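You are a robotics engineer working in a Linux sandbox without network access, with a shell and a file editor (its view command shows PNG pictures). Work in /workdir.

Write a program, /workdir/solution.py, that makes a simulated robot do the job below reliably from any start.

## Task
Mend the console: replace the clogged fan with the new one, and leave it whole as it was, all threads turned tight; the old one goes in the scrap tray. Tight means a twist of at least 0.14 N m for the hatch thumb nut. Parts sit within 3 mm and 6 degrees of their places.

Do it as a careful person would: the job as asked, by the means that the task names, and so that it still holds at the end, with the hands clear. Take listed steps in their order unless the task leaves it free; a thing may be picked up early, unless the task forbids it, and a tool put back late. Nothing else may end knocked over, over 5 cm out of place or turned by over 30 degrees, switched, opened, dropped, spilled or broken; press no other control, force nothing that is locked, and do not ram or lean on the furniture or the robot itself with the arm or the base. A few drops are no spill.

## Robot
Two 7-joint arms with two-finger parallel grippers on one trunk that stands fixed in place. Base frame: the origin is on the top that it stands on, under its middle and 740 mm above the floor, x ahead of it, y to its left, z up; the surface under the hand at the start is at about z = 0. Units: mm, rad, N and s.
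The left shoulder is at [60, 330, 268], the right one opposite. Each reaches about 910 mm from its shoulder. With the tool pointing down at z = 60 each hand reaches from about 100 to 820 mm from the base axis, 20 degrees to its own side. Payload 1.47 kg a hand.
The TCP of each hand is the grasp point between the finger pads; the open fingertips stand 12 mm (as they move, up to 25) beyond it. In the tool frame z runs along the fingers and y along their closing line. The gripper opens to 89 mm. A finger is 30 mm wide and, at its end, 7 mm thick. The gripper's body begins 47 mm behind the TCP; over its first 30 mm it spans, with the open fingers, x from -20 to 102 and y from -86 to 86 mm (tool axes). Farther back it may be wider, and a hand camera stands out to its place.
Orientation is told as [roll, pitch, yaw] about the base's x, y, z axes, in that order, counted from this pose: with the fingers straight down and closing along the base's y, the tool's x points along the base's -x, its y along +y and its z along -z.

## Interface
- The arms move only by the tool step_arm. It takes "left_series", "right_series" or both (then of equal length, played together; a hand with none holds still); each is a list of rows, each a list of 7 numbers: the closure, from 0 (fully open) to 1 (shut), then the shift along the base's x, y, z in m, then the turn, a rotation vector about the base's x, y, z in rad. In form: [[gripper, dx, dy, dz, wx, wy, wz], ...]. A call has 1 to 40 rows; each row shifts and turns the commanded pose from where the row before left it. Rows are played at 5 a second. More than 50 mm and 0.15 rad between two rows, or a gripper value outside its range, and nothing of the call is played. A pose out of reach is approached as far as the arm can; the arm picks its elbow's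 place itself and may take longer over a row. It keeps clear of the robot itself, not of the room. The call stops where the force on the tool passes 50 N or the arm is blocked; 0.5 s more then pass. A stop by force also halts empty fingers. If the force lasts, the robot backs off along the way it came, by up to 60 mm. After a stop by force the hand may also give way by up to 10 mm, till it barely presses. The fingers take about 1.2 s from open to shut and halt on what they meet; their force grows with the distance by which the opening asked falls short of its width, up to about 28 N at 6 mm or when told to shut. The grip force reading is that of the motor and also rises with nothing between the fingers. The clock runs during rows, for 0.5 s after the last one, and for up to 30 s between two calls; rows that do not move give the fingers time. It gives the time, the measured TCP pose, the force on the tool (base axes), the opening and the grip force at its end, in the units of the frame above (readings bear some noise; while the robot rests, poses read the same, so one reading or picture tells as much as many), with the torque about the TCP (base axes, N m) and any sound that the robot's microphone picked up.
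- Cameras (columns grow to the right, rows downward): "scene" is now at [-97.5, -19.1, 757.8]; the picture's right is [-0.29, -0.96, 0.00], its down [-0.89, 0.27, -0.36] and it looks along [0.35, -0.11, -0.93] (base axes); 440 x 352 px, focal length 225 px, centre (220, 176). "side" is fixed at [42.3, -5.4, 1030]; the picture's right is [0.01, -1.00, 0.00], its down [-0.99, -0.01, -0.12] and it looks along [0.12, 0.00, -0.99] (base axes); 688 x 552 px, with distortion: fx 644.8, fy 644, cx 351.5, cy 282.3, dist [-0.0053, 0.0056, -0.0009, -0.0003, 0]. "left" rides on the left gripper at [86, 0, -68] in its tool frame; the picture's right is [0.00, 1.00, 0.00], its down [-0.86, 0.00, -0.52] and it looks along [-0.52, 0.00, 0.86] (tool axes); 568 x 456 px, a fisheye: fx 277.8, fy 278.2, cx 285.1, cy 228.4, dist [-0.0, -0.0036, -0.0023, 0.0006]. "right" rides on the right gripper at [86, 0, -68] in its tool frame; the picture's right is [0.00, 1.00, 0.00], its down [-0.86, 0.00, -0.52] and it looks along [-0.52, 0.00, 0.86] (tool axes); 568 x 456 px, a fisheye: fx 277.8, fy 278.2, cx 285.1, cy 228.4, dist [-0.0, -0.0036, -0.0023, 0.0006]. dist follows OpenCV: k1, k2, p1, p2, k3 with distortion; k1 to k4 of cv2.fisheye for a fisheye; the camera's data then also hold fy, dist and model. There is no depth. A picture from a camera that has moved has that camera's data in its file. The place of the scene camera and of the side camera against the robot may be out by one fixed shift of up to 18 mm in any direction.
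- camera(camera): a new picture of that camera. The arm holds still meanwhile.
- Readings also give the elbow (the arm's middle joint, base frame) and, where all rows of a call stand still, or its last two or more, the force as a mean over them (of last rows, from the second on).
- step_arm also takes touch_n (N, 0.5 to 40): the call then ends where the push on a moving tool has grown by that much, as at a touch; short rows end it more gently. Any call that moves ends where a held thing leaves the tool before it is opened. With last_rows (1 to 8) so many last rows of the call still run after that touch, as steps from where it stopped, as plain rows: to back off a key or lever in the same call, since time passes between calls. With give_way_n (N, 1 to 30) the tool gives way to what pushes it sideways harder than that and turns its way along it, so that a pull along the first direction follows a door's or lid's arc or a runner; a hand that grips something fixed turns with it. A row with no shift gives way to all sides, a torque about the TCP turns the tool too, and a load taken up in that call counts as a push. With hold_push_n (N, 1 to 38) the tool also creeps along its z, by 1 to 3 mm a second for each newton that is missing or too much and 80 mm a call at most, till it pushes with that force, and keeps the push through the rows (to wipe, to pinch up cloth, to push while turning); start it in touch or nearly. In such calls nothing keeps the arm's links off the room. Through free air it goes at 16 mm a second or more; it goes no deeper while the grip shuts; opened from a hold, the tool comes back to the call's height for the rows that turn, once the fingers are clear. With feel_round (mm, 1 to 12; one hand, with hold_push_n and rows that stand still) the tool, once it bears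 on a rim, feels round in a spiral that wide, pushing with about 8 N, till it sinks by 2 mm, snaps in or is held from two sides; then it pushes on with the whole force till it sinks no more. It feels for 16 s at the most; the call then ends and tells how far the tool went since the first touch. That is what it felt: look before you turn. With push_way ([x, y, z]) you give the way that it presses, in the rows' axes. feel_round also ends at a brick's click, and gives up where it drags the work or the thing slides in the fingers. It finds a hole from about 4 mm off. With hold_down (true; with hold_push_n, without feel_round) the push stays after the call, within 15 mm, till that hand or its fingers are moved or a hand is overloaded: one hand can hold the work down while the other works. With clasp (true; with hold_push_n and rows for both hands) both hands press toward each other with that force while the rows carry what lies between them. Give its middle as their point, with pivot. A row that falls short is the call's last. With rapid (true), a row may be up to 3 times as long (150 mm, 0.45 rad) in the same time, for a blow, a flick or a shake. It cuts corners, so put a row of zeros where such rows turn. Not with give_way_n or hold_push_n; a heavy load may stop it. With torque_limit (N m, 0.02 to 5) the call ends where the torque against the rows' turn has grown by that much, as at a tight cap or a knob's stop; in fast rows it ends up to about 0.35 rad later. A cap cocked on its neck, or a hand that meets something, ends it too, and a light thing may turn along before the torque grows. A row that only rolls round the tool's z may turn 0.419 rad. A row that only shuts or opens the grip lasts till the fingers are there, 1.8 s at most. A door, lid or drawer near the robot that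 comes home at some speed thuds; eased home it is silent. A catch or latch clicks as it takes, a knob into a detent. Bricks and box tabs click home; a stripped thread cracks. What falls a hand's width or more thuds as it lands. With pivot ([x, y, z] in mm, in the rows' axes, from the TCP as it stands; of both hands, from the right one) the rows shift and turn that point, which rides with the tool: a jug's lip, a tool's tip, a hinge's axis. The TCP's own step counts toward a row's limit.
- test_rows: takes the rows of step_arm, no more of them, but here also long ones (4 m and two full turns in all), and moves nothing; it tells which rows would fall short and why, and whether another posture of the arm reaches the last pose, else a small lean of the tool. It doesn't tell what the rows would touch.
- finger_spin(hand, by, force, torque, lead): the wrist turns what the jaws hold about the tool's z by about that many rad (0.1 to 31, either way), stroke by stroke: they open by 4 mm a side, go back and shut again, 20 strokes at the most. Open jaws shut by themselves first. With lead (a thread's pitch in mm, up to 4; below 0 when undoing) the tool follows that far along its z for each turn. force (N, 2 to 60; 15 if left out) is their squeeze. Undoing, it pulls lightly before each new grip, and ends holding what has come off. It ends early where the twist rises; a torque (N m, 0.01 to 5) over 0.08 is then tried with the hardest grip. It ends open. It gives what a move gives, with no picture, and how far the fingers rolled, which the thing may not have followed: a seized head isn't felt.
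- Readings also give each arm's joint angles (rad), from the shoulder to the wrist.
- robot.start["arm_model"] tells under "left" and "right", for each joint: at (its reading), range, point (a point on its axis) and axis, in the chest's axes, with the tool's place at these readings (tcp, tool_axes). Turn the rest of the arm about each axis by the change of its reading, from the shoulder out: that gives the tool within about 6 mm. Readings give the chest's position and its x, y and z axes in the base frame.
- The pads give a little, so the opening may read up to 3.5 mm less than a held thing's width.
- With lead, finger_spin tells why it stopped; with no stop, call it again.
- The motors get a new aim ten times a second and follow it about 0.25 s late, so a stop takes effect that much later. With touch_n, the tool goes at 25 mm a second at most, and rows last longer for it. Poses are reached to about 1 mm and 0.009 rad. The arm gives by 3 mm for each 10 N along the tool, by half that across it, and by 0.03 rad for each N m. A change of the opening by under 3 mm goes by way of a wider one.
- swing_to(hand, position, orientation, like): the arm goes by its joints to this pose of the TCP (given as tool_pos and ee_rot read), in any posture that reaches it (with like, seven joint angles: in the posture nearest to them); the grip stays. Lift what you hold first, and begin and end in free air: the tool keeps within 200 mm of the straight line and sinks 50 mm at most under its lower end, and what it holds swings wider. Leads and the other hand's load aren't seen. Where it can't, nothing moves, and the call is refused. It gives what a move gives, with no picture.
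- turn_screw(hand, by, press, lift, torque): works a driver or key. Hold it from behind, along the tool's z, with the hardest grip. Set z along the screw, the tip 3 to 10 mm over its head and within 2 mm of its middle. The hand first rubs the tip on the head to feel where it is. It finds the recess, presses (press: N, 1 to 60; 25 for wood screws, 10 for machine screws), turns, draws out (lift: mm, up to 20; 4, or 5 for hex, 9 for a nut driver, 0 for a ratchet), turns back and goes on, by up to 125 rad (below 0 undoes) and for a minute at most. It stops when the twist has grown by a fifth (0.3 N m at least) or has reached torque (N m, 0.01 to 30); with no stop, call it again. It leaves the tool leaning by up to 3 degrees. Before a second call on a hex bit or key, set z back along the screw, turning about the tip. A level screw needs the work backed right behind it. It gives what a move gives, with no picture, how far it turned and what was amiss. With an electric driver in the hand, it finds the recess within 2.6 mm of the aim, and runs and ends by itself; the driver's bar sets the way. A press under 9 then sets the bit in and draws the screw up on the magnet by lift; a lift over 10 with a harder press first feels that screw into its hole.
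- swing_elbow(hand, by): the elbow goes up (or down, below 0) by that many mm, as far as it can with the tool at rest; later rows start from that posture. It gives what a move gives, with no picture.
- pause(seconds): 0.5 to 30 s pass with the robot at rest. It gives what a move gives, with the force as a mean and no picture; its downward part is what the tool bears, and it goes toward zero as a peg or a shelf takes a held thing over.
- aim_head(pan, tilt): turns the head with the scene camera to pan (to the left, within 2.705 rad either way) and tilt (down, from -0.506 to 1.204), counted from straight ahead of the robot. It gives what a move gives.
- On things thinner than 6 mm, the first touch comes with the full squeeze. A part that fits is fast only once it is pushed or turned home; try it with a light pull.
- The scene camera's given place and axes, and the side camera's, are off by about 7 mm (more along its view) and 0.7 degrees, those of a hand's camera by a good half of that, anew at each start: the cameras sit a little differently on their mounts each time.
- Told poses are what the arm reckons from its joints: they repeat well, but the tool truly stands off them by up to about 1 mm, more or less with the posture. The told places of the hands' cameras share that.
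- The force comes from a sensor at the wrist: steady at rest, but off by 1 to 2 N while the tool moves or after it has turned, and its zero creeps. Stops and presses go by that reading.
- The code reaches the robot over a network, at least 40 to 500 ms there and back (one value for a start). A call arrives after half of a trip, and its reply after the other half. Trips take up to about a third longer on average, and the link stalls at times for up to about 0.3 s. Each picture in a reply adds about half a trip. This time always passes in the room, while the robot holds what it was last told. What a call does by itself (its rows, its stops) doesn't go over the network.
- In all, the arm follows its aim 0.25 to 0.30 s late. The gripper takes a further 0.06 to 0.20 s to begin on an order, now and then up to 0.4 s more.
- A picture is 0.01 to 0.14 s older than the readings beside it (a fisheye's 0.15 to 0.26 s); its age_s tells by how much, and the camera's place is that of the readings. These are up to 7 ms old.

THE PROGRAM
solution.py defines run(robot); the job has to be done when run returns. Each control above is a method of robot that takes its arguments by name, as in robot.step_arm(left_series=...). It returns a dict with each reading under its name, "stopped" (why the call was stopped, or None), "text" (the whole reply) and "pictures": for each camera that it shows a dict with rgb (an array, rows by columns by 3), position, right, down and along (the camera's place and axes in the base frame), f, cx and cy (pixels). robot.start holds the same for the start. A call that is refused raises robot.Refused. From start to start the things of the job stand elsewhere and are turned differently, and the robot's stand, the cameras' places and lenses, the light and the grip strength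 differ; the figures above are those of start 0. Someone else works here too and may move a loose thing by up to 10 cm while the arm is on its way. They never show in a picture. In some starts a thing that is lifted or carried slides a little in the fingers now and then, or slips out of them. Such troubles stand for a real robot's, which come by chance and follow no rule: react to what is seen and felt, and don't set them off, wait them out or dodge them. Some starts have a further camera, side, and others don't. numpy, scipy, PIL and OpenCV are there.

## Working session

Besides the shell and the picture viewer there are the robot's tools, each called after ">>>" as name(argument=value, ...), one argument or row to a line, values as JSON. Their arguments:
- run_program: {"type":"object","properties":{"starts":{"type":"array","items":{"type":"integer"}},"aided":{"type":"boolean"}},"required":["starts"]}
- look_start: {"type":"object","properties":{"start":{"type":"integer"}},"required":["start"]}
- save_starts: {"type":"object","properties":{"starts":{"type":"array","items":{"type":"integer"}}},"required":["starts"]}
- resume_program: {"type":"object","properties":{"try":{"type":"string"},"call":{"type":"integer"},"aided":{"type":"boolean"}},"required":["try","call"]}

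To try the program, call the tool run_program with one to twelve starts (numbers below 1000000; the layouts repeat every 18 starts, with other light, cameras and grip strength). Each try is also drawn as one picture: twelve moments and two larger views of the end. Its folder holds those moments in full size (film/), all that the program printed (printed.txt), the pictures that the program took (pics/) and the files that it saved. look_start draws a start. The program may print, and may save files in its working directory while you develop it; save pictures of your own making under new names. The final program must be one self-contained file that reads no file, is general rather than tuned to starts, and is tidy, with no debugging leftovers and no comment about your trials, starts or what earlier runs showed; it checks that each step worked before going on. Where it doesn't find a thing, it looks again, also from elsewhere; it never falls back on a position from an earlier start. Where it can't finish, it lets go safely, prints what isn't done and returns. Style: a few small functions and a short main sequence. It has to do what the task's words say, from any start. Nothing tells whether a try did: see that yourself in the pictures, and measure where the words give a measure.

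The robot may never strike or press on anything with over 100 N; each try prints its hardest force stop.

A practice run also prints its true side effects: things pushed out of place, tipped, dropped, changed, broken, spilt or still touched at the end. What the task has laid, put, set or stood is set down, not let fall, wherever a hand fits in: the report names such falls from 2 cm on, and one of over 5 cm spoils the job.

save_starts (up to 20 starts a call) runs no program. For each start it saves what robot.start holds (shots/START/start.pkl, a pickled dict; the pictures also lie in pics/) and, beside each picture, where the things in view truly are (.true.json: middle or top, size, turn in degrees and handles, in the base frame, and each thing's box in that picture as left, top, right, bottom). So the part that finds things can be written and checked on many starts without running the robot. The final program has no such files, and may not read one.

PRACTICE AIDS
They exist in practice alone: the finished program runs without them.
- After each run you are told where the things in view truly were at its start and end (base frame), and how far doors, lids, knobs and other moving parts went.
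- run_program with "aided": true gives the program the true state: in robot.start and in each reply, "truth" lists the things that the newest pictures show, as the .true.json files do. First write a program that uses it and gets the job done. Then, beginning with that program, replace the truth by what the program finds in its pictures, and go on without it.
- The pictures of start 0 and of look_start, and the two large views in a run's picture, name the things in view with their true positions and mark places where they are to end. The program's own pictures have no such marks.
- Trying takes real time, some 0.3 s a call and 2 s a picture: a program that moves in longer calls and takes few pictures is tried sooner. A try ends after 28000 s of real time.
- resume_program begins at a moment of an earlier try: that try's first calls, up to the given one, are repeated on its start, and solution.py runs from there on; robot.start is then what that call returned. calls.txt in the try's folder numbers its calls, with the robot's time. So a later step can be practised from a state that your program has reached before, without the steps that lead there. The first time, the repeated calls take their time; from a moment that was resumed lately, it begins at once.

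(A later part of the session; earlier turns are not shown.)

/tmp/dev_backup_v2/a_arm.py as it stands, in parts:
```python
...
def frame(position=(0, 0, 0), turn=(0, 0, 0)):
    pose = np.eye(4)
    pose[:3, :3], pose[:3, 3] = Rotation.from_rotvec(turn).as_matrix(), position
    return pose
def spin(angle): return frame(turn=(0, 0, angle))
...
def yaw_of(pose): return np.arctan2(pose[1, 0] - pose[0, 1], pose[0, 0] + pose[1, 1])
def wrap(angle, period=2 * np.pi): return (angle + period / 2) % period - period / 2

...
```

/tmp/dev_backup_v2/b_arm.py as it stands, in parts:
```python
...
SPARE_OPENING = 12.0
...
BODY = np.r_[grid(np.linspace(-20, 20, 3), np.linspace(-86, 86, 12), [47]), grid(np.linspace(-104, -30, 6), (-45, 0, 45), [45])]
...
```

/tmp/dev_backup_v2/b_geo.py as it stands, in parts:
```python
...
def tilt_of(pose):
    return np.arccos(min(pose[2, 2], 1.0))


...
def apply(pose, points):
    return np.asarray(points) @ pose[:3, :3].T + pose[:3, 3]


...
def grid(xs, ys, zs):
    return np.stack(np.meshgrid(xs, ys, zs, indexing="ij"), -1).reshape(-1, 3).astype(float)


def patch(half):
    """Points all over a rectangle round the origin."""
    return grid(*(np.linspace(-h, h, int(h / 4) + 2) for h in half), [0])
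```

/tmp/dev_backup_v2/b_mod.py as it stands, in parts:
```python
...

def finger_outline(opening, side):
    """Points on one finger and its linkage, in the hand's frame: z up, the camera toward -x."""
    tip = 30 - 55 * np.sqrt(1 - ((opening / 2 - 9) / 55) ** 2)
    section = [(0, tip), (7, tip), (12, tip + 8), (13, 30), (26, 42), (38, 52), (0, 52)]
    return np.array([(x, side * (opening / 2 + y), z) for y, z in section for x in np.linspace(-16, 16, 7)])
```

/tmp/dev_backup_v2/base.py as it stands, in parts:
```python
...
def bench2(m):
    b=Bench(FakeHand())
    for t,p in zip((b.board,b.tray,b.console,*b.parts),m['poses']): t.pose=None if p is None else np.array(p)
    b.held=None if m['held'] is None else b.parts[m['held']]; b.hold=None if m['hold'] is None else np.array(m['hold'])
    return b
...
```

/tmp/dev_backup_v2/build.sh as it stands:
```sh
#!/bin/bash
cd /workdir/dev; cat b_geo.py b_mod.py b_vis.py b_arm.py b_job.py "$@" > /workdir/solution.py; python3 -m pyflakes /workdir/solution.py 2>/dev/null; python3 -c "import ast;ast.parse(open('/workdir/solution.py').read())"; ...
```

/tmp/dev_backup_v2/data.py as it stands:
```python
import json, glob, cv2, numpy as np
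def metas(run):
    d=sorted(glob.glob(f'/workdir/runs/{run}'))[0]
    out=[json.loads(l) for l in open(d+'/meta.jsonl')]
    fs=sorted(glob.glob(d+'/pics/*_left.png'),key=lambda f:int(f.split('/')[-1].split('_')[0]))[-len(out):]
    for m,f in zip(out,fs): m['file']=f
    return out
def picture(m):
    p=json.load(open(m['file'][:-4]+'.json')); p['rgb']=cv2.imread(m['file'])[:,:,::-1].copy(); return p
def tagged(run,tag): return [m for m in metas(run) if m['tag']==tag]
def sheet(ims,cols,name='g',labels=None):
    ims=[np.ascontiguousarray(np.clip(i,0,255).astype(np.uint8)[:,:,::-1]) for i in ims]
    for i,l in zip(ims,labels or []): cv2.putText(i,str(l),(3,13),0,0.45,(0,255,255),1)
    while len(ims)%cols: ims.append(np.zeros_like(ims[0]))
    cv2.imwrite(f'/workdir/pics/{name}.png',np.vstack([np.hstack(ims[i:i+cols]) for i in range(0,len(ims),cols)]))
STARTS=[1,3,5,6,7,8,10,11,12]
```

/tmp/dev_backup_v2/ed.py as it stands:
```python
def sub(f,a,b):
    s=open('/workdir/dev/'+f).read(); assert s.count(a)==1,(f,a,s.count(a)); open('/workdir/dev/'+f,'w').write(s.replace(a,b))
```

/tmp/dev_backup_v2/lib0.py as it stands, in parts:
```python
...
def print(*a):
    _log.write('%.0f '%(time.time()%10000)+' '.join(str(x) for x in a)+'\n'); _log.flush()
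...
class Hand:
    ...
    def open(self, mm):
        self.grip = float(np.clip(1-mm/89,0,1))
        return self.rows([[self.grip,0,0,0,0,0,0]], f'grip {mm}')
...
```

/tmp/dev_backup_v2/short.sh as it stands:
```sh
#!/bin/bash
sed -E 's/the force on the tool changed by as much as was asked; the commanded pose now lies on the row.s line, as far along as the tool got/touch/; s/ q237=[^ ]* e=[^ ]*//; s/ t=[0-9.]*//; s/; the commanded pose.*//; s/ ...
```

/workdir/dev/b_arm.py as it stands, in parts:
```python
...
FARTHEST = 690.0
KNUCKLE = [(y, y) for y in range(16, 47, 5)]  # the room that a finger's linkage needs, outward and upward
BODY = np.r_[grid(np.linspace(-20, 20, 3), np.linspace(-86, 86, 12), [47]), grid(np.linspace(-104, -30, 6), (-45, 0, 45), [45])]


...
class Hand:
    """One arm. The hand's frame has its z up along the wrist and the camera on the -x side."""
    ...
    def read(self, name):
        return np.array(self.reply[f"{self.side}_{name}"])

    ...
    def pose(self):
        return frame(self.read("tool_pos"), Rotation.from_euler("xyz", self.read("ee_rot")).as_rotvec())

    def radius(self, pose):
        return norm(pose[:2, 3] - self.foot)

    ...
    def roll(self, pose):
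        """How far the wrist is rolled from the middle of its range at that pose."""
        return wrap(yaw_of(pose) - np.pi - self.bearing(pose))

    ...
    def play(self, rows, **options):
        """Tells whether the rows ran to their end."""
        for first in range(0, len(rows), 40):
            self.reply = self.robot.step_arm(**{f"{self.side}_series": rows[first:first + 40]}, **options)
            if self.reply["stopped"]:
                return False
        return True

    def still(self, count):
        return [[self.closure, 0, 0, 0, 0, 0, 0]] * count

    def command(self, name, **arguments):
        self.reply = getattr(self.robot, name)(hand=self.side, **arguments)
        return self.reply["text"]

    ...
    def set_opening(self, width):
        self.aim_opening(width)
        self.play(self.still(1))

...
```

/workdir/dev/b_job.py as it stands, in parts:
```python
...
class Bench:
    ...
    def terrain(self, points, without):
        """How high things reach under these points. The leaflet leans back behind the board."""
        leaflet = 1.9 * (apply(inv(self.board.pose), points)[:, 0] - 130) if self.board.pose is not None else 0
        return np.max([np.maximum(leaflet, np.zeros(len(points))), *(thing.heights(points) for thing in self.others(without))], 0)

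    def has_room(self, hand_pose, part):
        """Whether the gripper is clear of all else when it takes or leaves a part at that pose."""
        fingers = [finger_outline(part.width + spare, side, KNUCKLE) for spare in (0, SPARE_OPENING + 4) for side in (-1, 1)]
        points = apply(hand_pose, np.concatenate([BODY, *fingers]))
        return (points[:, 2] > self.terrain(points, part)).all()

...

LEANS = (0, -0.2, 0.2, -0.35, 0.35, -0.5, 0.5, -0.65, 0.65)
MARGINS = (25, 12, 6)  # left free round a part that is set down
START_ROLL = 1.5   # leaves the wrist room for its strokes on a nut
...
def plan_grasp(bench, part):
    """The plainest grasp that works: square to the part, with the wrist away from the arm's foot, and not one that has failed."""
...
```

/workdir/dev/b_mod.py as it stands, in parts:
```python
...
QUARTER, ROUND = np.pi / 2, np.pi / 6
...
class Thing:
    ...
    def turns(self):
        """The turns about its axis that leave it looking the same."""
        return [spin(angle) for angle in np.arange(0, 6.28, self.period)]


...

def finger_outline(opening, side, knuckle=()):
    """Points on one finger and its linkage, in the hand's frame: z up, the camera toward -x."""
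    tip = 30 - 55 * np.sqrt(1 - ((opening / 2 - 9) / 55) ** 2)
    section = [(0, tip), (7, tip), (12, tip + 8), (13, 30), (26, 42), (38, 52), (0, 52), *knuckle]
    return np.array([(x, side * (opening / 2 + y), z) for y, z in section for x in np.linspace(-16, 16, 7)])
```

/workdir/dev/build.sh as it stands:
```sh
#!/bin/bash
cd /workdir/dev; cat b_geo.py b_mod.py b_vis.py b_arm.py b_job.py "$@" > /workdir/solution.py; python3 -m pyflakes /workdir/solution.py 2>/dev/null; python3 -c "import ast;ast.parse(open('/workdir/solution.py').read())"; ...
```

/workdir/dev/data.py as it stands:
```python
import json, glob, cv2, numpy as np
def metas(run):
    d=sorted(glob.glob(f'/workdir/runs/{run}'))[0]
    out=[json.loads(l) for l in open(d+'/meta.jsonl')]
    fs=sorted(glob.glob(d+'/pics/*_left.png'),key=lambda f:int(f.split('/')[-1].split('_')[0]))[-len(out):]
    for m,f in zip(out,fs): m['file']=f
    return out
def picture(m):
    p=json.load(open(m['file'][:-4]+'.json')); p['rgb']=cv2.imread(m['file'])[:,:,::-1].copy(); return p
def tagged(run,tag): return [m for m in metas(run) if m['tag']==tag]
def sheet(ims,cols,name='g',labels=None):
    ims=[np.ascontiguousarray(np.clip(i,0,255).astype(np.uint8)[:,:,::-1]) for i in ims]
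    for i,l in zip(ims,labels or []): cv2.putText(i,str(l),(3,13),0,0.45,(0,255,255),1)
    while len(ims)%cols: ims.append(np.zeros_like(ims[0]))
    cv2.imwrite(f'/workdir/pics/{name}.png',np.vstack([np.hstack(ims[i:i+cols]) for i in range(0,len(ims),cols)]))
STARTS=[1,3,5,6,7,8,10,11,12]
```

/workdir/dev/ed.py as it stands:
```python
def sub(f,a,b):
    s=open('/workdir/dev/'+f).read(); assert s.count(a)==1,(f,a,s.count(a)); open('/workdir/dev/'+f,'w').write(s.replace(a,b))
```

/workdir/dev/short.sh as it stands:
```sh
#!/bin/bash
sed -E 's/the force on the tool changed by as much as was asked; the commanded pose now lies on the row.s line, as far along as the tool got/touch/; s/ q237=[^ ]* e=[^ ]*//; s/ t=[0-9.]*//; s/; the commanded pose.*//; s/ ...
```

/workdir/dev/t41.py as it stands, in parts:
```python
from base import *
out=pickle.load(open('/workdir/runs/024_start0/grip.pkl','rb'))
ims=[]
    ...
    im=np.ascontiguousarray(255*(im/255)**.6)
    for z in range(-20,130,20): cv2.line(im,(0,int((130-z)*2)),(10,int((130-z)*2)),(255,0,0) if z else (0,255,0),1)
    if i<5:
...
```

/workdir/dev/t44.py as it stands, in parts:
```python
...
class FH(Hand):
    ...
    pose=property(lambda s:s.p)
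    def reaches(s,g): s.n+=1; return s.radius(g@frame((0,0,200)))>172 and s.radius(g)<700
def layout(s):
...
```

```bash
cd /workdir/dev; cat > t45.py <<'E'
from t44 import *
import base
for s,run in ((1,'023_start37'),(0,'023_start36'),(3,'023_start39'),(9,'020_start27'),(11,'020_start29'),(15,'023_start51'),(7,'023_start7'),(14,'023_start50'),(2,'023_start2')):
    m=tagged(run,'put_in_place new fan')[4]; b=bench2(m); b.hand=FH(); part=b.new_fan
    print(s,part.pose[:3,3],np.degrees([yaw_of(part.pose),tilt_of(part.pose)]),b.console.pose[:2,3])
    out=[]
    for turn, lean, extra in product(part.turns(), LEANS, (0, 4)):
        g = part.pose @ turn @ frame((0, 0, 8 + extra + 15 * abs(np.sin(lean))), (0, lean, 0)) @ frame((0, 0, part.grip_height - 8))
        r=b.hand.radius(g@frame((0,0,200)))
        if r<170 or abs(b.hand.roll(g))>2.7: continue
        fingers = [finger_outline(part.width + spare, side, KNUCKLE) for spare in (0, SPARE_OPENING + 4) for side in (-1, 1)]
        P=np.concatenate([BODY, *fingers]); pts=apply(g,P); c=pts[:,2]-b.terrain(pts,part)
        if extra==0: out.append('y%.0f l%.2f r%.0f c%.0f%s'%(np.degrees(yaw_of(g)),lean,r,c.min(),'' if c.min()>0 else str(P[c.argmin()].round().astype(int).tolist())))
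    print('   ',' | '.join(out))
E
python3 t45.py
```

```text
1 [181.87 248.47   4.56] [-18.42   8.12] [287.24  95.34]
    y74 l-0.50 r190 c-14[-16, -64, 31] | y74 l-0.65 r213 c-22[-16, -59, 26] | y162 l-0.35 r192 c-20[-104, 45, 45] | y162 l-0.50 r222 c-36[-104, 45, 45] | y162 l-0.65 r250 c-52[-104, 45, 45] | y-106 l0.50 r190 c-14[16, 64, 31] | y-106 l0.65 r213 c-22[16, 59, 26]
0 [123.46 210.55   3.69] [-7.61  7.25] [236.8   45.08]
    y-7 l0.50 r193 c-5[20, -70, 47] | y-7 l0.65 r217 c-17[16, -69, 36] | y84 l-0.35 r195 c-11[-45, -45, 45] | y84 l-0.50 r224 c-19[-45, -45, 45] | y85 l-0.65 r251 c-55[-89, -45, 45] | y173 l-0.50 r193 c-5[-20, 70, 47] | y173 l-0.65 r217 c-17[-16, 69, 36] | y-96 l0.35 r195 c1 | y-96 l0.50 r224 c2 | y-95 l0.65 r251 c2
3 [ 64.94 196.66   0.  ] [19.01  0.  ] [236.74  45.71]
    y19 l-0.35 r171 c2 | y19 l-0.50 r191 c2 | y19 l-0.65 r212 c3 | y109 l-0.20 r175 c2 | y109 l-0.35 r206 c2 | y109 l-0.50 r235 c2 | y109 l-0.65 r262 c-3[-104, -45, 45] | y-161 l0.35 r171 c2 | y-161 l0.50 r191 c2 | y-161 l0.65 r212 c3
9 [181.94 227.65   4.95] [1.28 9.3 ] [286.88  -4.91]
    y1 l0.35 r189 c3 | y1 l0.50 r216 c3 | y1 l0.65 r242 c6 | y93 l-0.35 r197 c2 | y94 l-0.50 r225 c2 | y94 l-0.65 r251 c2 | y-179 l-0.35 r189 c3 | y-179 l-0.50 r216 c3 | y-179 l-0.65 r242 c3 | y-87 l0.35 r197 c2 | y-86 l0.50 r225 c2 | y-86 l0.65 r251 c2
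11 [191.11 275.07   5.91] [33.82  0.  ] [236.65  46.33]
    y34 l0.35 r193 c2 | y34 l0.50 r217 c2 | y34 l0.65 r241 c3 | y124 l-0.20 r180 c2 | y124 l-0.35 r208 c2 | y124 l-0.50 r236 c2 | y124 l-0.65 r262 c0 | y-146 l-0.35 r193 c2 | y-146 l-0.50 r217 c2 | y-146 l-0.65 r241 c0 | y-56 l0.20 r180 c2 | y-56 l0.35 r208 c2 | y-56 l0.50 r236 c2 | y-56 l0.65 r262 c3
15 [147.07 223.67   5.79] [-3.18  0.  ] [237.76  44.67]
    y-3 l0.35 r195 c-2[20, -86, 47] | y-3 l0.50 r221 c-7[20, -86, 47] | y-3 l0.65 r246 c-13[20, -86, 47] | y87 l-0.20 r172 c-15[-89, -45, 45] | y87 l-0.35 r199 c-28[-89, -45, 45] | y87 l-0.50 r225 c-42[-89, -45, 45] | y87 l-0.65 r250 c-56[-89, -45, 45] | y177 l-0.35 r195 c-2[-20, 86, 47] | y177 l-0.50 r221 c-7[-20, 86, 47] | y177 l-0.65 r246 c-13[-20, 86, 47] | y-93 l0.20 r172 c2 | y-93 l0.35 r199 c2 | y-93 l0.50 r225 c2 | y-93 l0.65 r250 c3
7 [199.08 242.78   5.78] [-31.16   0.  ] [286.98  -5.24]
    y59 l-0.20 r170 c2 | y59 l-0.35 r181 c2 | y59 l0.35 r179 c2 | y59 l-0.50 r196 c2 | y59 l0.50 r193 c2 | y59 l-0.65 r212 c3 | y59 l0.65 r208 c3 | y149 l-0.20 r207 c2 | y149 l-0.35 r238 c2 | y149 l-0.50 r268 c0 | y149 l-0.65 r295 c-16[-104, -45, 45] | y-121 l0.20 r170 c2 | y-121 l-0.35 r179 c2 | y-121 l0.35 r181 c2 | y-121 l-0.50 r193 c2 | y-121 l0.50 r196 c2 | y-121 l-0.65 r208 c3 | y-121 l0.65 r212 c3
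14 [209.95 262.04   5.87] [-3.05  0.  ] [237.19  44.84]
    y87 l-0.20 r185 c2 | y87 l-0.35 r204 c-33[-104, -45, 45] | y87 l-0.50 r224 c-49[-104, -45, 45] | y87 l-0.65 r245 c-65[-104, -45, 45] | y177 l-0.20 r205 c2 | y177 l-0.35 r235 c2 | y177 l-0.50 r264 c2 | y177 l-0.65 r291 c0 | y-93 l0.20 r185 c2 | y-93 l0.35 r204 c2 | y-93 l0.50 r224 c2 | y-93 l0.65 r245 c3
2 [214.31 224.67   5.83] [-34.37   0.  ] [286.26  -5.31]
    y56 l0.00 r187 c2 | y56 l-0.20 r192 c2 | y56 l0.20 r192 c2 | y56 l-0.35 r201 c2 | y56 l0.35 r201 c2 | y56 l-0.50 r214 c2 | y56 l0.50 r214 c2 | y56 l-0.65 r228 c3 | y56 l0.65 r228 c3 | y146 l0.00 r187 c2 | y146 l-0.20 r230 c2 | y146 l-0.35 r261 c2 | y146 l-0.50 r291 c0 | y146 l-0.65 r318 c-16[-104, -45, 45] | y-124 l0.00 r187 c2 | y-124 l-0.20 r192 c2 | y-124 l0.20 r192 c2 | y-124 l-0.35 r201 c2 | y-124 l0.35 r201 c2 | y-124 l-0.50 r214 c2 | y-124 l0.50 r214 c2 | y-124 l-0.65 r228 c3 | y-124 l0.65 r228 c3
```

```bash
cd /workdir/dev; cat > exp3.py <<'E'

def run(robot):
    import pickle
    h = Hand(robot, "left"); out = []
    for roll in (0, np.pi / 2):
        pose = frame((170, -10, 640), (1.5, 0, 0)) @ spin(np.pi / 2 + roll)
        pose = frame((170, -10, 640), (-1.5, 0, 0)) @ spin(np.pi / 2 + roll)
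        e = Rotation.from_matrix(pose[:3, :3]).as_euler("xyz")
        try: h.command("swing_to", position=pose[:3, 3].tolist(), orientation=e.tolist())
        except robot.Refused as x: print(x); continue
        for w in (89, 69, 62, 40, 22) if roll == 0 else (62,):
            h.set_opening(w); h.play(h.still(5))
            p = robot.camera(camera="side")["pictures"]["side"]
            out.append((h.pose, h.read("width"), p))
    pickle.dump(out, open("grip.pkl", "wb"))
E
./build.sh exp3.py
```

```text
944 /workdir/solution.py
```

>>> run_program(
  starts=[0],
  aided=true,
)

```text
start 0: the program ran to its end; ended at 24 s after 20 calls; force stops 0; side effects: none; picture: runs/025_start0/film.png
truly, at the start (base frame, mm): new fan middle [123.0, 210.0, 11.0], turned -8.0 degrees; service hatch middle [237.0, 45.0, 83.0], turned -90.0 degrees; hatch thumb nut middle [237.0, 120.0, 85.0], turned -90.0 degrees; hatch thumb nut middle [237.0, -30.0, 85.0], turned -90.0 degrees; scrap tray top [207.0, -225.0, 10.0], turned -90.0 degrees; console leaflet middle [524.0, 101.0, 133.0], turned -94.0 degrees; game console middle [237.0, 15.0, 47.0], turned -90.0 degrees; beige kit board middle [262.0, 60.0, 3.0], turned -90.0 degrees; scrap tray middle [207.0, -225.0, 20.0], turned -90.0 degrees; insulating tape middle [610.0, -260.0, 10.0], turned -90.0 degrees
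truly, at the end (base frame, mm): new fan middle [123.0, 210.0, 11.0], turned -8.0 degrees; service hatch middle [237.0, 45.0, 83.0], turned -90.0 degrees; hatch thumb nut middle [237.0, 120.0, 85.0], turned -90.0 degrees; hatch thumb nut middle [237.0, -30.0, 85.0], turned -90.0 degrees; scrap tray top [207.0, -225.0, 10.0], turned -90.0 degrees; console leaflet middle [524.0, 101.0, 133.0], turned -94.0 degrees; game console middle [237.0, 15.0, 47.0], turned -90.0 degrees; beige kit board middle [262.0, 60.0, 3.0], turned -90.0 degrees; scrap tray middle [207.0, -225.0, 20.0], turned -90.0 degrees; insulating tape middle [610.0, -260.0, 10.0], turned -90.0 degrees
```

```bash
cd /workdir/dev; python3 - <<'E'
from ed import sub
sub('b_mod.py','''def finger_outline(opening, side, knuckle=()):
    """Points on one finger and its linkage, in the hand's frame: z up, the camera toward -x."""
    tip = 30 - 55 * np.sqrt(1 - ((opening / 2 - 9) / 55) ** 2)
    section = [(0, tip), (7, tip), (12, tip + 8), (13, 30), (26, 42), (38, 52), (0, 52), *knuckle]
    return np.array([(x, side * (opening / 2 + y), z) for y, z in section for x in np.linspace(-16, 16, 7)])
''','''def finger_outline(opening, side):
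    """Points on one finger and its linkage, in the hand's frame: z up, the camera toward -x."""
    tip = 30 - 55 * np.sqrt(1 - ((opening / 2 - 9) / 55) ** 2)
    section = [(0, 75), (0, 0), (7, 0), (12, 8), (13, 36), *np.linspace((18, 42), (44, 75), 7)]
    return np.array([(x, side * (opening / 2 + y), tip + z) for y, z in section for x in np.linspace(-16, 16, 7)])
''')
sub('b_arm.py','''KNUCKLE = [(y, y) for y in range(16, 47, 5)]  # the room that a finger's linkage needs, outward and upward
''','')
sub('b_job.py','finger_outline(part.width + spare, side, KNUCKLE) for spare in (0, SPARE_OPENING + 4)','finger_outline(part.width + spare, side) for spare in (0, SPARE_OPENING + 5)')
E
sed -i 's/024_start0/025_start0/; s/range(-20,130,20): cv2.line(im,(0,int((130-z)\*2)),(10,/range(-20,130,20): cv2.line(im,(0,int((130-z)*2)),(30,/' t41.py; python3 t41.py
```

```text
(no output)
```

View /workdir/pics/g.png

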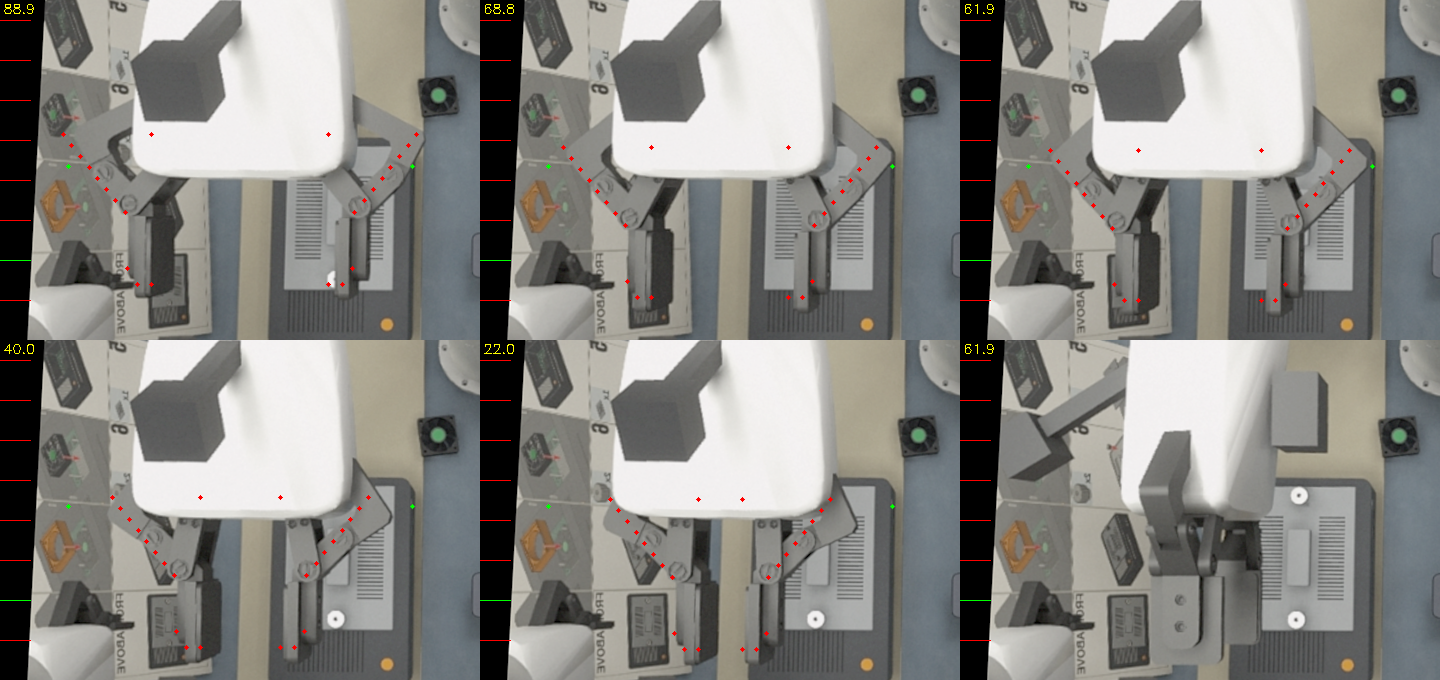

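```bash
cd /workdir/dev; python3 - <<'E'
from ed import sub
sub('b_mod.py','np.linspace((18, 42), (44, 75), 7)','np.linspace((18, 42), (47, 72), 7)')
sub('b_mod.py','section = [(0, 75), ','section = [(0, 72), ')
sub('b_arm.py','''BODY = np.r_[grid(np.linspace(-20, 20, 3), np.linspace(-86, 86, 12), [47]), grid(np.linspace(-104, -30, 6), (-45, 0, 45), [45])]
''','''# The undersides of the gripper's body, of its camera and of the box opposite.
BODY = np.r_[patch((30, 58)) + (0, 0, 44), patch((24, 24)) + (-82, 0, 54), patch((14, 28)) + (48, 0, 74)]
''')
E
sed -i 's/, KNUCKLE//; s/SPARE_OPENING + 4/SPARE_OPENING + 5/; s/r<170/r<155/' t45.py; python3 t45.py | head -12
```

```text
1 [181.87 248.47   4.56] [-18.42   8.12] [287.24  95.34]
    y73 l-0.35 r166 c-6[-30, -50, 44] | y74 l-0.50 r190 c-13[-16, -61, 33] | y74 l-0.65 r213 c-21[-16, -56, 28] | y162 l-0.20 r161 c4 | y162 l-0.35 r192 c-11[-106, 24, 54] | y162 l-0.50 r222 c-27[-106, 24, 54] | y162 l-0.65 r250 c-44[-106, 24, 54] | y-107 l0.35 r166 c-6[30, 50, 44] | y-106 l0.50 r190 c-13[16, 61, 33] | y-106 l0.65 r213 c-21[16, 56, 28]
0 [123.46 210.55   3.69] [-7.61  7.25] [236.8   45.08]
    y-7 l0.35 r169 c7 | y-7 l0.50 r193 c7 | y-7 l0.65 r217 c-17[30, -58, 44] | y83 l-0.20 r165 c1 | y84 l-0.35 r195 c1 | y84 l-0.50 r224 c2 | y85 l-0.65 r251 c-18[-30, -50, 44] | y173 l-0.35 r169 c7 | y173 l-0.50 r193 c7 | y173 l-0.65 r217 c-17[-30, 58, 44] | y-97 l0.20 r165 c1 | y-96 l0.35 r195 c1 | y-96 l0.50 r224 c2 | y-95 l0.65 r251 c-18[30, 50, 44]
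3 [ 64.94 196.66   0.  ] [19.01  0.  ] [236.74  45.71]
    y19 l-0.35 r171 c2 | y19 l-0.50 r191 c2 | y19 l-0.65 r212 c3 | y19 l0.65 r158 c3 | y109 l-0.20 r175 c2 | y109 l-0.35 r206 c2 | y109 l-0.50 r235 c2 | y109 l-0.65 r262 c3 | y-161 l0.35 r171 c2 | y-161 l0.50 r191 c2 | y-161 l-0.65 r158 c0 | y-161 l0.65 r212 c3
9 [181.94 227.65   4.95] [1.28 9.3 ] [286.88  -4.91]
    y1 l0.20 r163 c3 | y1 l0.35 r189 c3 | y1 l0.50 r216 c3 | y1 l0.65 r242 c6 | y92 l-0.20 r169 c2 | y93 l-0.35 r197 c2 | y94 l-0.50 r225 c2 | y94 l-0.65 r251 c2 | y-179 l-0.20 r163 c3 | y-179 l-0.35 r189 c3 | y-179 l-0.50 r216 c3 | y-179 l-0.65 r242 c6 | y-88 l0.20 r169 c2 | y-87 l0.35 r197 c2 | y-86 l0.50 r225 c2 | y-86 l0.65 r251 c2
11 [191.11 275.07   5.91] [33.82  0.  ] [236.65  46.33]
    y34 l0.20 r170 c2 | y34 l0.35 r193 c2 | y34 l0.50 r217 c2 | y34 l0.65 r241 c3 | y124 l-0.20 r180 c2 | y124 l-0.35 r208 c2 | y124 l-0.50 r236 c2 | y124 l-0.65 r262 c3 | y-146 l-0.20 r170 c2 | y-146 l-0.35 r193 c2 | y-146 l-0.50 r217 c2 | y-146 l-0.65 r241 c3 | y-56 l0.20 r180 c2 | y-56 l0.35 r208 c2 | y-56 l0.50 r236 c2 | y-56 l0.65 r262 c3
15 [147.07 223.67   5.79] [-3.18  0.  ] [237.76  44.67]
    y-3 l0.20 r169 c2 | y-3 l0.35 r195 c2 | y-3 l0.50 r221 c0 | y-3 l0.65 r246 c-6[16, -80, 53] | y87 l-0.20 r172 c-9[-106, -24, 54] | y87 l-0.35 r199 c-25[-106, -24, 54] | y87 l-0.50 r225 c-42[-106, -24, 54] | y87 l-0.65 r250 c-59[-106, -24, 54] | y177 l-0.20 r169 c2 | y177 l-0.35 r195 c2 | y177 l-0.50 r221 c0 | y177 l-0.65 r246 c-6[-16, 80, 53] | y-93 l0.20 r172 c2 | y-93 l0.35 r199 c2 | y-93 l0.50 r225 c-3[62, 14, 74] | y-93 l0.65 r250 c-17[62, 14, 74]
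```

```bash
cd /workdir/dev; grep -n 'BODY' b_arm.py; python3 - <<'E'
from ed import sub
sub('b_arm.py','patch((30, 58)) + (0, 0, 44)','patch((22, 55)) + (0, 0, 45)')
E
python3 t45.py | head -6; ./short.sh ../runs/023_start37/log.txt | grep -a -A40 'STEP put_in_place new fan' | grep -a -E 'test|plan_grasp|^#[0-9]+ l' | cut -c1-210 | sed -n '5,30p'
```

```text
9:BODY = np.r_[patch((30, 58)) + (0, 0, 44), patch((24, 24)) + (-82, 0, 54), patch((14, 28)) + (48, 0, 74)]
1 [181.87 248.47   4.56] [-18.42   8.12] [287.24  95.34]
    y73 l-0.35 r166 c-2[-22, -47, 45] | y74 l-0.50 r190 c-13[-16, -61, 33] | y74 l-0.65 r213 c-21[-16, -56, 28] | y162 l-0.20 r161 c4 | y162 l-0.35 r192 c-11[-106, 24, 54] | y162 l-0.50 r222 c-27[-106, 24, 54] | y162 l-0.65 r250 c-44[-106, 24, 54] | y-107 l0.35 r166 c-2[22, 47, 45] | y-106 l0.50 r190 c-13[16, 61, 33] | y-106 l0.65 r213 c-21[16, 56, 28]
0 [123.46 210.55   3.69] [-7.61  7.25] [236.8   45.08]
    y-7 l0.35 r169 c7 | y-7 l0.50 r193 c7 | y-7 l0.65 r217 c-16[16, -66, 38] | y83 l-0.20 r165 c1 | y84 l-0.35 r195 c1 | y84 l-0.50 r224 c2 | y85 l-0.65 r251 c2 | y173 l-0.35 r169 c7 | y173 l-0.50 r193 c7 | y173 l-0.65 r217 c-16[-16, 66, 38] | y-97 l0.20 r165 c1 | y-96 l0.35 r195 c1 | y-96 l0.50 r224 c2 | y-95 l0.65 r251 c2
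3 [ 64.94 196.66   0.  ] [19.01  0.  ] [236.74  45.71]
    y19 l-0.35 r171 c2 | y19 l-0.50 r191 c2 | y19 l-0.65 r212 c3 | y19 l0.65 r158 c3 | y109 l-0.20 r175 c2 | y109 l-0.35 r206 c2 | y109 l-0.50 r235 c2 | y109 l-0.65 r262 c3 | y-161 l0.35 r171 c2 | y-161 l0.50 r191 c2 | y-161 l-0.65 r158 c0 | y-161 l0.65 r212 c3
#146 l swing_elbow {'by': 200} p=[300.6,251.1,135.1] r=[0.0,0.005,-3.124] F=[0.0,0.6,-0.3] T=[-0.09,-0.01,0.0] w=61.9 | left hand out of reach, approached as far as the arm can: row 1
#148 l 12r c0.30 d=[-73.4,-112.3,-0.1]  p=[227.0,138.4,135.5] r=[-0.002,-0.004,1.962] F=[0.0,0.3,-0.6] T=[-0.03,0.01,0.0] w=61.9
#150 test left hand would fall short: row 6, 7, 8 (row 6: joint 2, 4 at its end (1 is at the shoulder); short by 47.0 mm and 0.0 rad; another posture of the arm
#151 test left hand would fall short: row 4, 5, 6, 7 (row 4: the arm would meet the robot's body; short by 3.0 mm and 0.017 rad; no clear posture reaches the la
#152 test left hand would fall short: row 9, 10, 11, 12, 13 (row 9: the arm would meet the robot's body; short by 7.0 mm and 0.14 rad; no clear posture reaches 
#153 test left hand would fall short: row 3, 4, 5, 6, 7, 8 (row 3: joint 2, 4 at its end (1 is at the shoulder); short by 7.0 mm and 0.052 rad; no clear posture
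#154 test left hand would fall short: row 6, 7, 8 (row 6: joint 2, 4 at its end (1 is at the shoulder); short by 46.0 mm and 0.0 rad; another posture of the arm
#155 test left hand would fall short: row 4, 5, 6, 7, 8 (row 4: joint 2, 4 at its end (1 is at the shoulder); short by 16.0 mm and 0.087 rad; no clear posture r
#156 test left hand would fall short: row 7, 8 (row 7: joint 2, 4 at its end (1 is at the shoulder); short by 51.0 mm and 0.0 rad; no clear posture reaches the 
#157 test left hand would fall short: row 9, 10, 11, 12, 13 (row 9: the arm would meet the robot's body; short by 11.0 mm and 0.209 rad; no clear posture reache
#158 test left hand would fall short: row 4, 5, 6, 7 (row 4: the arm would meet the robot's body; short by 4.0 mm and 0.017 rad; no clear posture reaches the la
#159 test left hand would fall short: row 12, 13, 14 (row 12: joint 4, 7 at its end (1 is at the shoulder); short by 13.0 mm and 0.0 rad; no clear posture reach
#160 test left hand would fall short: row 9, 10, 11, 12, 13 (row 9: the arm would meet the robot's body; short by 8.0 mm and 0.157 rad; no clear posture reaches
#161 test left hand would fall short: row 3, 4, 5, 6, 7, 8, 9 (row 3: joint 2, 4 at its end (1 is at the shoulder); short by 7.0 mm and 0.052 rad; no clear post
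#162 test left hand would fall short: row 4, 5, 6, 7, 8 (row 4: joint 2, 4 at its end (1 is at the shoulder); short by 32.0 mm and 0.209 rad; no clear posture r
#163 test every row is in reach
   > plan_grasp [176.0 243.1 32.8] yaw 73.0 tilt 23.8 roll -1.23 0.1s
#164 l 14r c0.30 d=[-51.0,104.7,-42.7]  p=[176.2,244.0,92.0] r=[-0.138,-0.391,1.293] F=[0.3,0.0,-0.3] T=[0.01,0.02,0.04] w=61.9
#165 l swing_elbow {'by': 200} p=[176.2,243.9,92.1] r=[-0.138,-0.389,1.295] F=[0.3,0.0,-0.2] T=[0.01,0.02,0.04] w=61.9 | left hand out of reach, approached as far as the arm can: row 1
#167 l 3r c0.30 d=[-0.4,-1.2,-29.3]  p=[175.5,242.4,62.7] r=[-0.148,-0.391,1.299] F=[0.2,-0.2,-0.3] T=[0.03,0.01,0.02] w=61.9
```

```bash
cd /workdir/dev; cat > t46.py <<'E'
from t44 import *
m=tagged('023_start37','put_in_place new fan')[4]; b=bench2(m); b.hand=FH(); part=b.new_fan
fingers = [finger_outline(part.width + spare, side) for spare in (0, SPARE_OPENING + 5) for side in (-1, 1)]
P=np.concatenate([BODY, *fingers]); print(len(P))
out=[]; t0=time.time()
for turn, lean, extra, shift, side, tw in product(part.turns(), np.arange(-.7,.71,.1), (0, 4), (0,-10,10), (0,-.14,.14),(0,-.2,.2)):
    g = part.pose @ turn @ spin(tw) @ frame((shift, 0, 8 + extra + 15 * abs(np.sin(lean))), (side,0,0)) @ frame(turn=(0, lean, 0)) @ frame((0, 0, part.grip_height - 8))
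    r=b.hand.radius(g@frame((0,0,200)))
    if r<165 or abs(b.hand.roll(g))>2.7: continue
    pts=apply(g,P); c=(pts[:,2]-b.terrain(pts,part)).min()
    if c>0: out.append((r,np.degrees(yaw_of(g)),lean,extra,shift,side,tw,c))
out=np.array(sorted(out,reverse=True)); print(time.time()-t0)
for name,sel in (('plain',(out[:,4:7]==0).all(1)),('shift',(out[:,5:7]==0).all(1)),('side',(out[:,[4,6]]==0).all(1)),('twist',(out[:,4:6]==0).all(1)),('all',out[:,0]>0)):
    print(name); print(out[sel][:6])
E
python3 t46.py
```

```text
550
0.9457550048828125
plain
[]
shift
[[ 170.93  161.82   -0.2     0.    -10.      0.      0.      2.56]
 [ 170.47  161.82   -0.2     4.    -10.      0.      0.      6.52]
 [ 166.41   73.15   -0.4     0.     10.      0.      0.      2.19]
 [ 166.41 -106.85    0.4     0.    -10.      0.      0.      2.19]
 [ 166.17   73.15   -0.4     4.     10.      0.      0.      6.15]
 [ 166.17 -106.85    0.4     4.    -10.      0.      0.      6.15]]
side
[[ 176.04  160.21   -0.3     4.      0.      0.14    0.      1.09]
 [ 172.55  163.17   -0.2     4.      0.     -0.14    0.      3.72]
 [ 167.76   71.72   -0.2     4.      0.      0.14    0.      3.54]
 [ 167.76 -108.28    0.2     4.      0.     -0.14    0.      3.54]
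 [ 167.44   71.85    0.7     0.      0.      0.14    0.      1.61]
 [ 167.44 -108.15   -0.7     0.      0.     -0.14    0.      1.61]]
twist
[[196.57 173.21  -0.4    4.     0.     0.     0.2    1.18]
 [196.57  -6.79   0.4    4.     0.     0.     0.2    1.18]
 [183.95  84.68  -0.4    0.     0.     0.     0.2    1.92]
 [183.95 -95.32   0.4    0.     0.     0.     0.2    1.92]
 [183.7   84.68  -0.4    4.     0.     0.     0.2    5.88]
 [183.7  -95.32   0.4    4.     0.     0.     0.2    5.88]]
all
[[224.66  86.    -0.7    0.    10.     0.     0.2    0.85]
 [224.66 -94.     0.7    0.   -10.     0.     0.2    0.85]
 [224.45  86.    -0.7    4.    10.     0.     0.2    4.81]
 [224.45 -94.     0.7    4.   -10.     0.     0.2    4.81]
 [222.33  83.11  -0.6    0.    10.     0.14   0.2    1.14]
 [222.33 -96.89   0.6    0.   -10.    -0.14   0.2    1.14]]
```

```bash
cd /workdir/dev; python3 - <<'E'
from ed import sub
sub('b_job.py','''LEANS = (0, -0.2, 0.2, -0.35, 0.35, -0.5, 0.5, -0.65, 0.65)
''','''# How a hand may stand to a part: its lean, and a skew that the closing fingers will take out.
SLANTS = [(0, 0), *product((-0.2, 0.2, -0.35, 0.35, -0.5, 0.5, -0.65, 0.65), (0, -0.17, 0.17))]
''')
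sub('b_job.py','''    for turn, lean, extra in product(part.turns(), LEANS, (0, 4)):
        pivot = frame((0, 0, 8 + extra + 15 * abs(np.sin(lean))), (0, lean, 0))
        grasp = part.pose @ turn @ pivot @ frame((0, 0, part.grip_height - 8))
        slant = 4 * abs(lean) + extra / 4 + tilt_of(grasp) + 0.2 * abs(hand.roll(grasp) + START_ROLL * part.is_nut)
''','''    for turn, (lean, skew), extra in product(part.turns(), SLANTS, (0, 4)):
        pivot = spin(skew) @ frame((0, 0, 8 + extra + 15 * abs(np.sin(lean))), (0, lean, 0))
        grasp = part.pose @ turn @ pivot @ frame((0, 0, part.grip_height - 8))
        slant = 4 * abs(lean) + 6 * abs(skew) + extra / 4 + tilt_of(grasp) + 0.2 * abs(hand.roll(grasp) + START_ROLL * part.is_nut)
''')
E
cat > t47.py <<'E'
from t44 import *
import base
def fw(bench,part,poses):
    out=[]
    for g in poses:
        if abs(bench.hand.roll(g))<2.7 and bench.has_room(g,part):
            l=inv(part.pose)@g
            out.append('y%.0f l%.2f sk%.2f z%.0f r%.0f'%(np.degrees(yaw_of(g)),tilt_of(l),wrap(yaw_of(l),QUARTER),g[2,3],bench.hand.radius(g@frame((0,0,200)))))
    print('    ',len(out),' | '.join(out[:7])); return 1
base.first_workable=fw
for s,run in ((1,'023_start37'),(0,'023_start36'),(3,'023_start39'),(9,'020_start27'),(11,'020_start29'),(15,'023_start51'),(7,'023_start7'),(14,'023_start50'),(2,'023_start2')):
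    m=tagged(run,'put_in_place new fan')[4]; b=bench2(m); b.hand=FH(); part=b.new_fan
    print(s,part.pose[:3,3],np.degrees([yaw_of(part.pose),tilt_of(part.pose)]),b.console.pose[:2,3]); plan_grasp(b,part)
E
python3 t47.py; sed -i 's/>172 and/>162 and/' t44.py; python3 t44.py | sed -E 's/np.int64\(([0-9]+)\)/\1/g'
```

```text
1 [181.87 248.47   4.56] [-18.42   8.12] [287.24  95.34]
     110 y162 l0.20 sk0.00 z32 r161 | y152 l0.20 sk-0.17 z32 r163 | y162 l0.20 sk0.00 z36 r161 | y172 l0.35 sk0.17 z38 r188 | y171 l0.20 sk0.17 z32 r159 | y83 l0.35 sk0.17 z33 r174 | y-97 l0.35 sk0.17 z33 r174
0 [123.46 210.55   3.69] [-7.61  7.25] [236.8   45.08]
     167 y84 l0.35 sk0.00 z32 r195 | y-96 l0.35 sk-0.00 z32 r195 | y84 l0.50 sk0.00 z33 r224 | y93 l0.35 sk0.17 z32 r198 | y173 l0.50 sk0.00 z34 r193 | y-96 l0.50 sk-0.00 z33 r224 | y84 l0.35 sk0.00 z36 r195
3 [ 64.94 196.66   0.  ] [19.01  0.  ] [236.74  45.71]
     162 y109 l0.35 sk0.00 z29 r206 | y109 l0.50 sk0.00 z30 r235 | y109 l0.20 sk0.00 z27 r175 | y99 l0.35 sk-0.17 z29 r207 | y109 l0.35 sk0.00 z33 r206 | y119 l0.35 sk0.17 z29 r203 | y109 l0.65 sk0.00 z30 r262
9 [181.94 227.65   4.95] [1.28 9.3 ] [286.88  -4.91]
     194 y93 l0.35 sk0.00 z33 r197 | y-87 l0.35 sk-0.00 z33 r197 | y-179 l0.35 sk0.00 z34 r189 | y-179 l0.50 sk0.00 z36 r216 | y94 l0.50 sk0.00 z34 r225 | y1 l0.35 sk0.00 z34 r189 | y1 l0.50 sk0.00 z36 r216
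11 [191.11 275.07   5.91] [33.82  0.  ] [236.65  46.33]
     186 y124 l0.35 sk0.00 z35 r208 | y-56 l0.35 sk-0.00 z35 r208 | y-146 l0.35 sk0.00 z35 r193 | y124 l0.20 sk0.00 z33 r180 | y124 l0.50 sk0.00 z36 r236 | y34 l0.35 sk0.00 z35 r193 | y-146 l0.50 sk0.00 z36 r217
15 [147.07 223.67   5.79] [-3.18  0.  ] [237.76  44.67]
     158 y177 l0.35 sk0.00 z35 r195 | y-93 l0.35 sk-0.00 z35 r199 | y-3 l0.35 sk0.00 z35 r195 | y177 l0.50 sk0.00 z36 r221 | y-3 l0.50 sk0.00 z36 r221 | y177 l0.20 sk0.00 z33 r169 | y177 l0.35 sk0.00 z39 r195
7 [199.08 242.78   5.78] [-31.16   0.  ] [286.98  -5.24]
     146 y149 l0.20 sk0.00 z33 r207 | y149 l0.35 sk0.00 z35 r238 | y149 l0.20 sk0.00 z37 r207 | y139 l0.20 sk-0.17 z33 r207 | y159 l0.20 sk0.17 z33 r207 | y149 l0.00 sk0.00 z30 r164 | y149 l0.50 sk0.00 z36 r268
14 [209.95 262.04   5.87] [-3.05  0.  ] [237.19  44.84]
     142 y177 l0.20 sk0.00 z33 r205 | y177 l0.35 sk0.00 z35 r235 | y167 l0.20 sk-0.17 z33 r207 | y177 l0.20 sk0.00 z37 r205 | y-173 l0.20 sk0.17 z33 r203 | y-93 l0.35 sk-0.00 z35 r204 | y-93 l0.20 sk-0.00 z33 r185
2 [214.31 224.67   5.83] [-34.37   0.  ] [286.26  -5.31]
     146 y146 l0.00 sk0.00 z30 r187 | y146 l0.20 sk0.00 z33 r230 | y-124 l0.00 sk-0.00 z30 r187 | y56 l0.00 sk0.00 z30 r187 | y146 l0.35 sk0.00 z35 r261 | y-124 l0.20 sk-0.00 z33 r192 | y56 l0.20 sk0.00 z33 r192
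0 [237.  45.] t(-5,-125,90) t(45,-125,90) hatch(45,195,180) filter(75,-215,0) duct(85,-295,0) fan(55,325,-0)L0.35 [10, 11, 1, 1, 3, 3] 12 4.0s
1 [287.  95.] t(-5,-125,90) t(45,-125,90) hatch(45,195,180) filter(75,-215,0) duct(85,-295,0) fan(-5,315,180)L0.35 [11, 10, 1, 1, 4, 3] 13 4.2s
2 [287.  -5.] t(-5,-125,90) t(45,-125,90) hatch(55,215,90) filter(75,-215,0) duct(-55,145,0) fan(15,355,-0) [11, 11, 2, 1, 2, 3] 12 5.8s
3 [237.  45.] t(-5,-125,90) t(45,-125,90) hatch(45,195,180) filter(75,-215,0) duct(85,-295,0) fan(55,325,-180)L0.35 [10, 11, 1, 1, 3, 3] 12 3.9s
4 [287.  45.] t(-5,-125,90) t(45,-125,90) hatch(65,215,90) filter(75,-215,0) duct(85,-295,0) fan(5,355,-90) [11, 11, 2, 1, 4, 3] 12 4.9s
5 [287.  -5.] t(-5,-125,90) t(45,-125,90) hatch(75,355,90) filter(-5,155,0) duct(75,155,0) fan(75,-215,90) [11, 11, 2, 2, 2, 1] 12 9.1s
6 [287. 145.] t(-5,-125,90) t(45,-125,90) hatch(-5,265,180) filter(75,-215,-90) duct(85,-295,0) fan(65,145,180) [10, 10, 1, 1, 4, 2] 12 6.5s
7 [287.  -5.] t(-5,-125,90) t(45,-125,90) hatch(45,215,90) filter(75,-215,0) duct(75,-285,0) fan(15,355,-90)L0.20 [11, 11, 2, 1, 4, 3] 12 6.3s
8 [287.  45.] t(-5,-125,90) t(45,-125,90) hatch(15,315,180) filter(75,155,0) duct(85,-215,0) fan(-15,175,-0) [11, 11, 1, 2, 2, 3] 12 5.0s
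9 [287.  -5.] t(-5,-125,90) t(45,-125,90) hatch(35,195,180) filter(75,-215,0) duct(15,315,0) fan(95,315,-90)L0.20 [11, 11, 2, 1, 3, 2] 12 4.7s
10 [237.  45.] t(-5,-125,90) t(45,-125,90) hatch(55,335,90) filter(105,155,0) duct(85,-215,0) fan(25,155,-0) [10, 11, 2, 2, 2, 1] 12 4.8s
11 [237.  45.] t(-5,-125,90) t(45,-125,90) hatch(75,205,90) filter(75,-215,0) duct(85,-295,0) fan(55,345,90)L0.35 [10, 11, 2, 1, 3, 3] 12 6.6s
12 [287.  95.] t(-5,-125,90) t(45,-125,90) hatch(-5,345,180) filter(95,155,0) duct(85,-215,0) fan(15,225,90) [11, 10, 2, 2, 2, 3] 12 5.1s
13 [287.  -5.] t(-5,-125,90) t(45,-125,90) hatch(15,345,180) filter(55,155,0) duct(85,-215,0) fan(-25,205,0) [11, 11, 1, 2, 2, 4] 12 5.4s
14 [237.  45.] t(-5,-125,90) t(45,-125,90) hatch(65,355,90) filter(55,155,0) duct(85,-215,0) fan(75,-295,-90)L0.20 [10, 11, 2, 2, 2, 3] 12 6.0s
15 [237.  45.] t(-5,-125,90) t(45,-125,90) hatch(55,215,90) filter(75,-215,0) duct(85,-295,0) fan(55,355,180)L0.35 [10, 11, 2, 1, 3, 3] 12 4.3s
16 [237.  45.] t(-5,-125,90) t(45,-125,90) hatch(65,295,90) filter(75,-215,0) duct(85,-295,0) fan(45,155,-90) [10, 11, 2, 1, 3, 2] 12 4.9s
17 [237.  45.] t(-5,-125,90) t(45,-125,90) hatch(65,295,90) filter(105,155,0) duct(85,-215,0) fan(25,155,180) [10, 11, 2, 2, 2, 1] 12 4.5s
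```

```bash
cd /workdir/runs; for d in 01[5-9]_* 02[0-3]_*; do [ -f $d/log.txt ] || continue; ../dev/short.sh $d/log.txt | grep -a -E 'STEP|left the tool|> locate|sits badly' | awk -v d=$d '/STEP/{step=$0} /left the tool/&&/^#/{print d, substr(step,10), "|", substr($0,1,95); n=2; next} /sits badly/{print d, substr(step,10), "BADLY"} /> locate/&&n>0&&!/console|scrap tray/{print "        ", substr($0,1,130); n=0}'; done | cut -c1-220
```

```text
017_start13  | #60 l 33r c1.00 d=[119.9,294.5,-79.9]  p=[397.3,341.0,134.2] r=[0.005,0.003,1.862] F=[-0.3,0.5,
017_start4  | #59 l 33r c1.00 d=[120.3,294.3,-77.5]  p=[369.0,320.5,134.5] r=[0.007,-0.002,2.69] F=[-3.8,0.6,
017_start7  | #175 l 12r c1.00 d=[-30.0,-269.3,6.3]  p=[263.4,-195.1,134.9] r=[-0.007,-0.007,3.138] F=[-1.9,-
017_start7  | #381 l 7r c1.00 d=[-0.7,0.8,26.2]  p=[407.3,-194.4,69.5] r=[-0.002,-0.002,1.579] F=[0.1,0.2,-0.
019_start10 put_in_place dust filter | #270 l 13r c1.00 d=[-106.2,-152.9,39.7]  p=[235.5,45.9,104.2] r=[0.007,0.0,1.559] F=[0.1,-0.2,0
            > locate dust filter [215.8 35.1 64.0] yaw -2.5 tilt 0.3 0.2s
023_start37 put_in_place new fan t 607.3 | #172 l 16r c1.00 d=[104.7,171.3,-5.4]  p=[280.2,413.8,55.2] r=[0.003,-0.347,1.248] F=[0.1,0.0,0
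            > locate new fan [282.8 420.4 5.4] yaw -17.0 tilt 0.0 TRUE [283.0, 420.0, 14.0] yaw 163.0 tilt 0 ERR 1.2 2.5s
023_start37 put_in_place thumb nut t 863.1 BADLY
023_start4 put_in_place clogged fan t 684.0 | #145 l 15r c1.00 d=[-29.7,-270.1,15.3]  p=[276.6,-29.3,135.4] r=[0.002,0.0,1.562] F=[-2.6,-1.2,
            > locate clogged fan [286.3 44.8 34.0] yaw -0.2 tilt 0.0 TRUE [287.0, 45.0, 42.0] yaw -90.0 tilt 0 ERR 0.9 4.6s
023_start52 set_aside air duct t 507.3 | #110 l 17r c1.00 d=[84.7,-297.4,-50.9]  p=[322.1,-251.4,48.8] r=[-0.004,-0.002,1.571] F=[-0.1,0
            > locate air duct [322.7 -251.2 6.2] yaw -0.2 tilt 0.0 TRUE [322.0, -251.0, 14.0] yaw -90.0 tilt 0 ERR 0.8 2.7s
023_start52 put_in_place dust filter t 697.3 | #228 l 14r c1.00 d=[-85.1,217.1,49.4]  p=[323.8,-175.9,75.9] r=[-0.009,0.017,1.574] F=[0.7,-2.2
            > locate dust filter [327.0 -172.0 6.1] yaw 2.0 tilt 0.0 TRUE [327.0, -173.0, 12.0] yaw -88.0 tilt 0 ERR 1.0 0.2s
023_start53 put_in_place thumb nut t 774.6 BADLY
023_start7 set_aside air duct t 509.8 | #111 l 17r c1.00 d=[84.5,-296.1,-51.9]  p=[372.6,-302.1,47.7] r=[0.002,0.003,1.574] F=[-0.2,0.2
            > locate air duct [371.4 -300.1 6.2] yaw 0.0 tilt 0.0 TRUE [371.0, -300.0, 14.0] yaw -90.0 tilt 0 ERR 0.5 2.7s
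```

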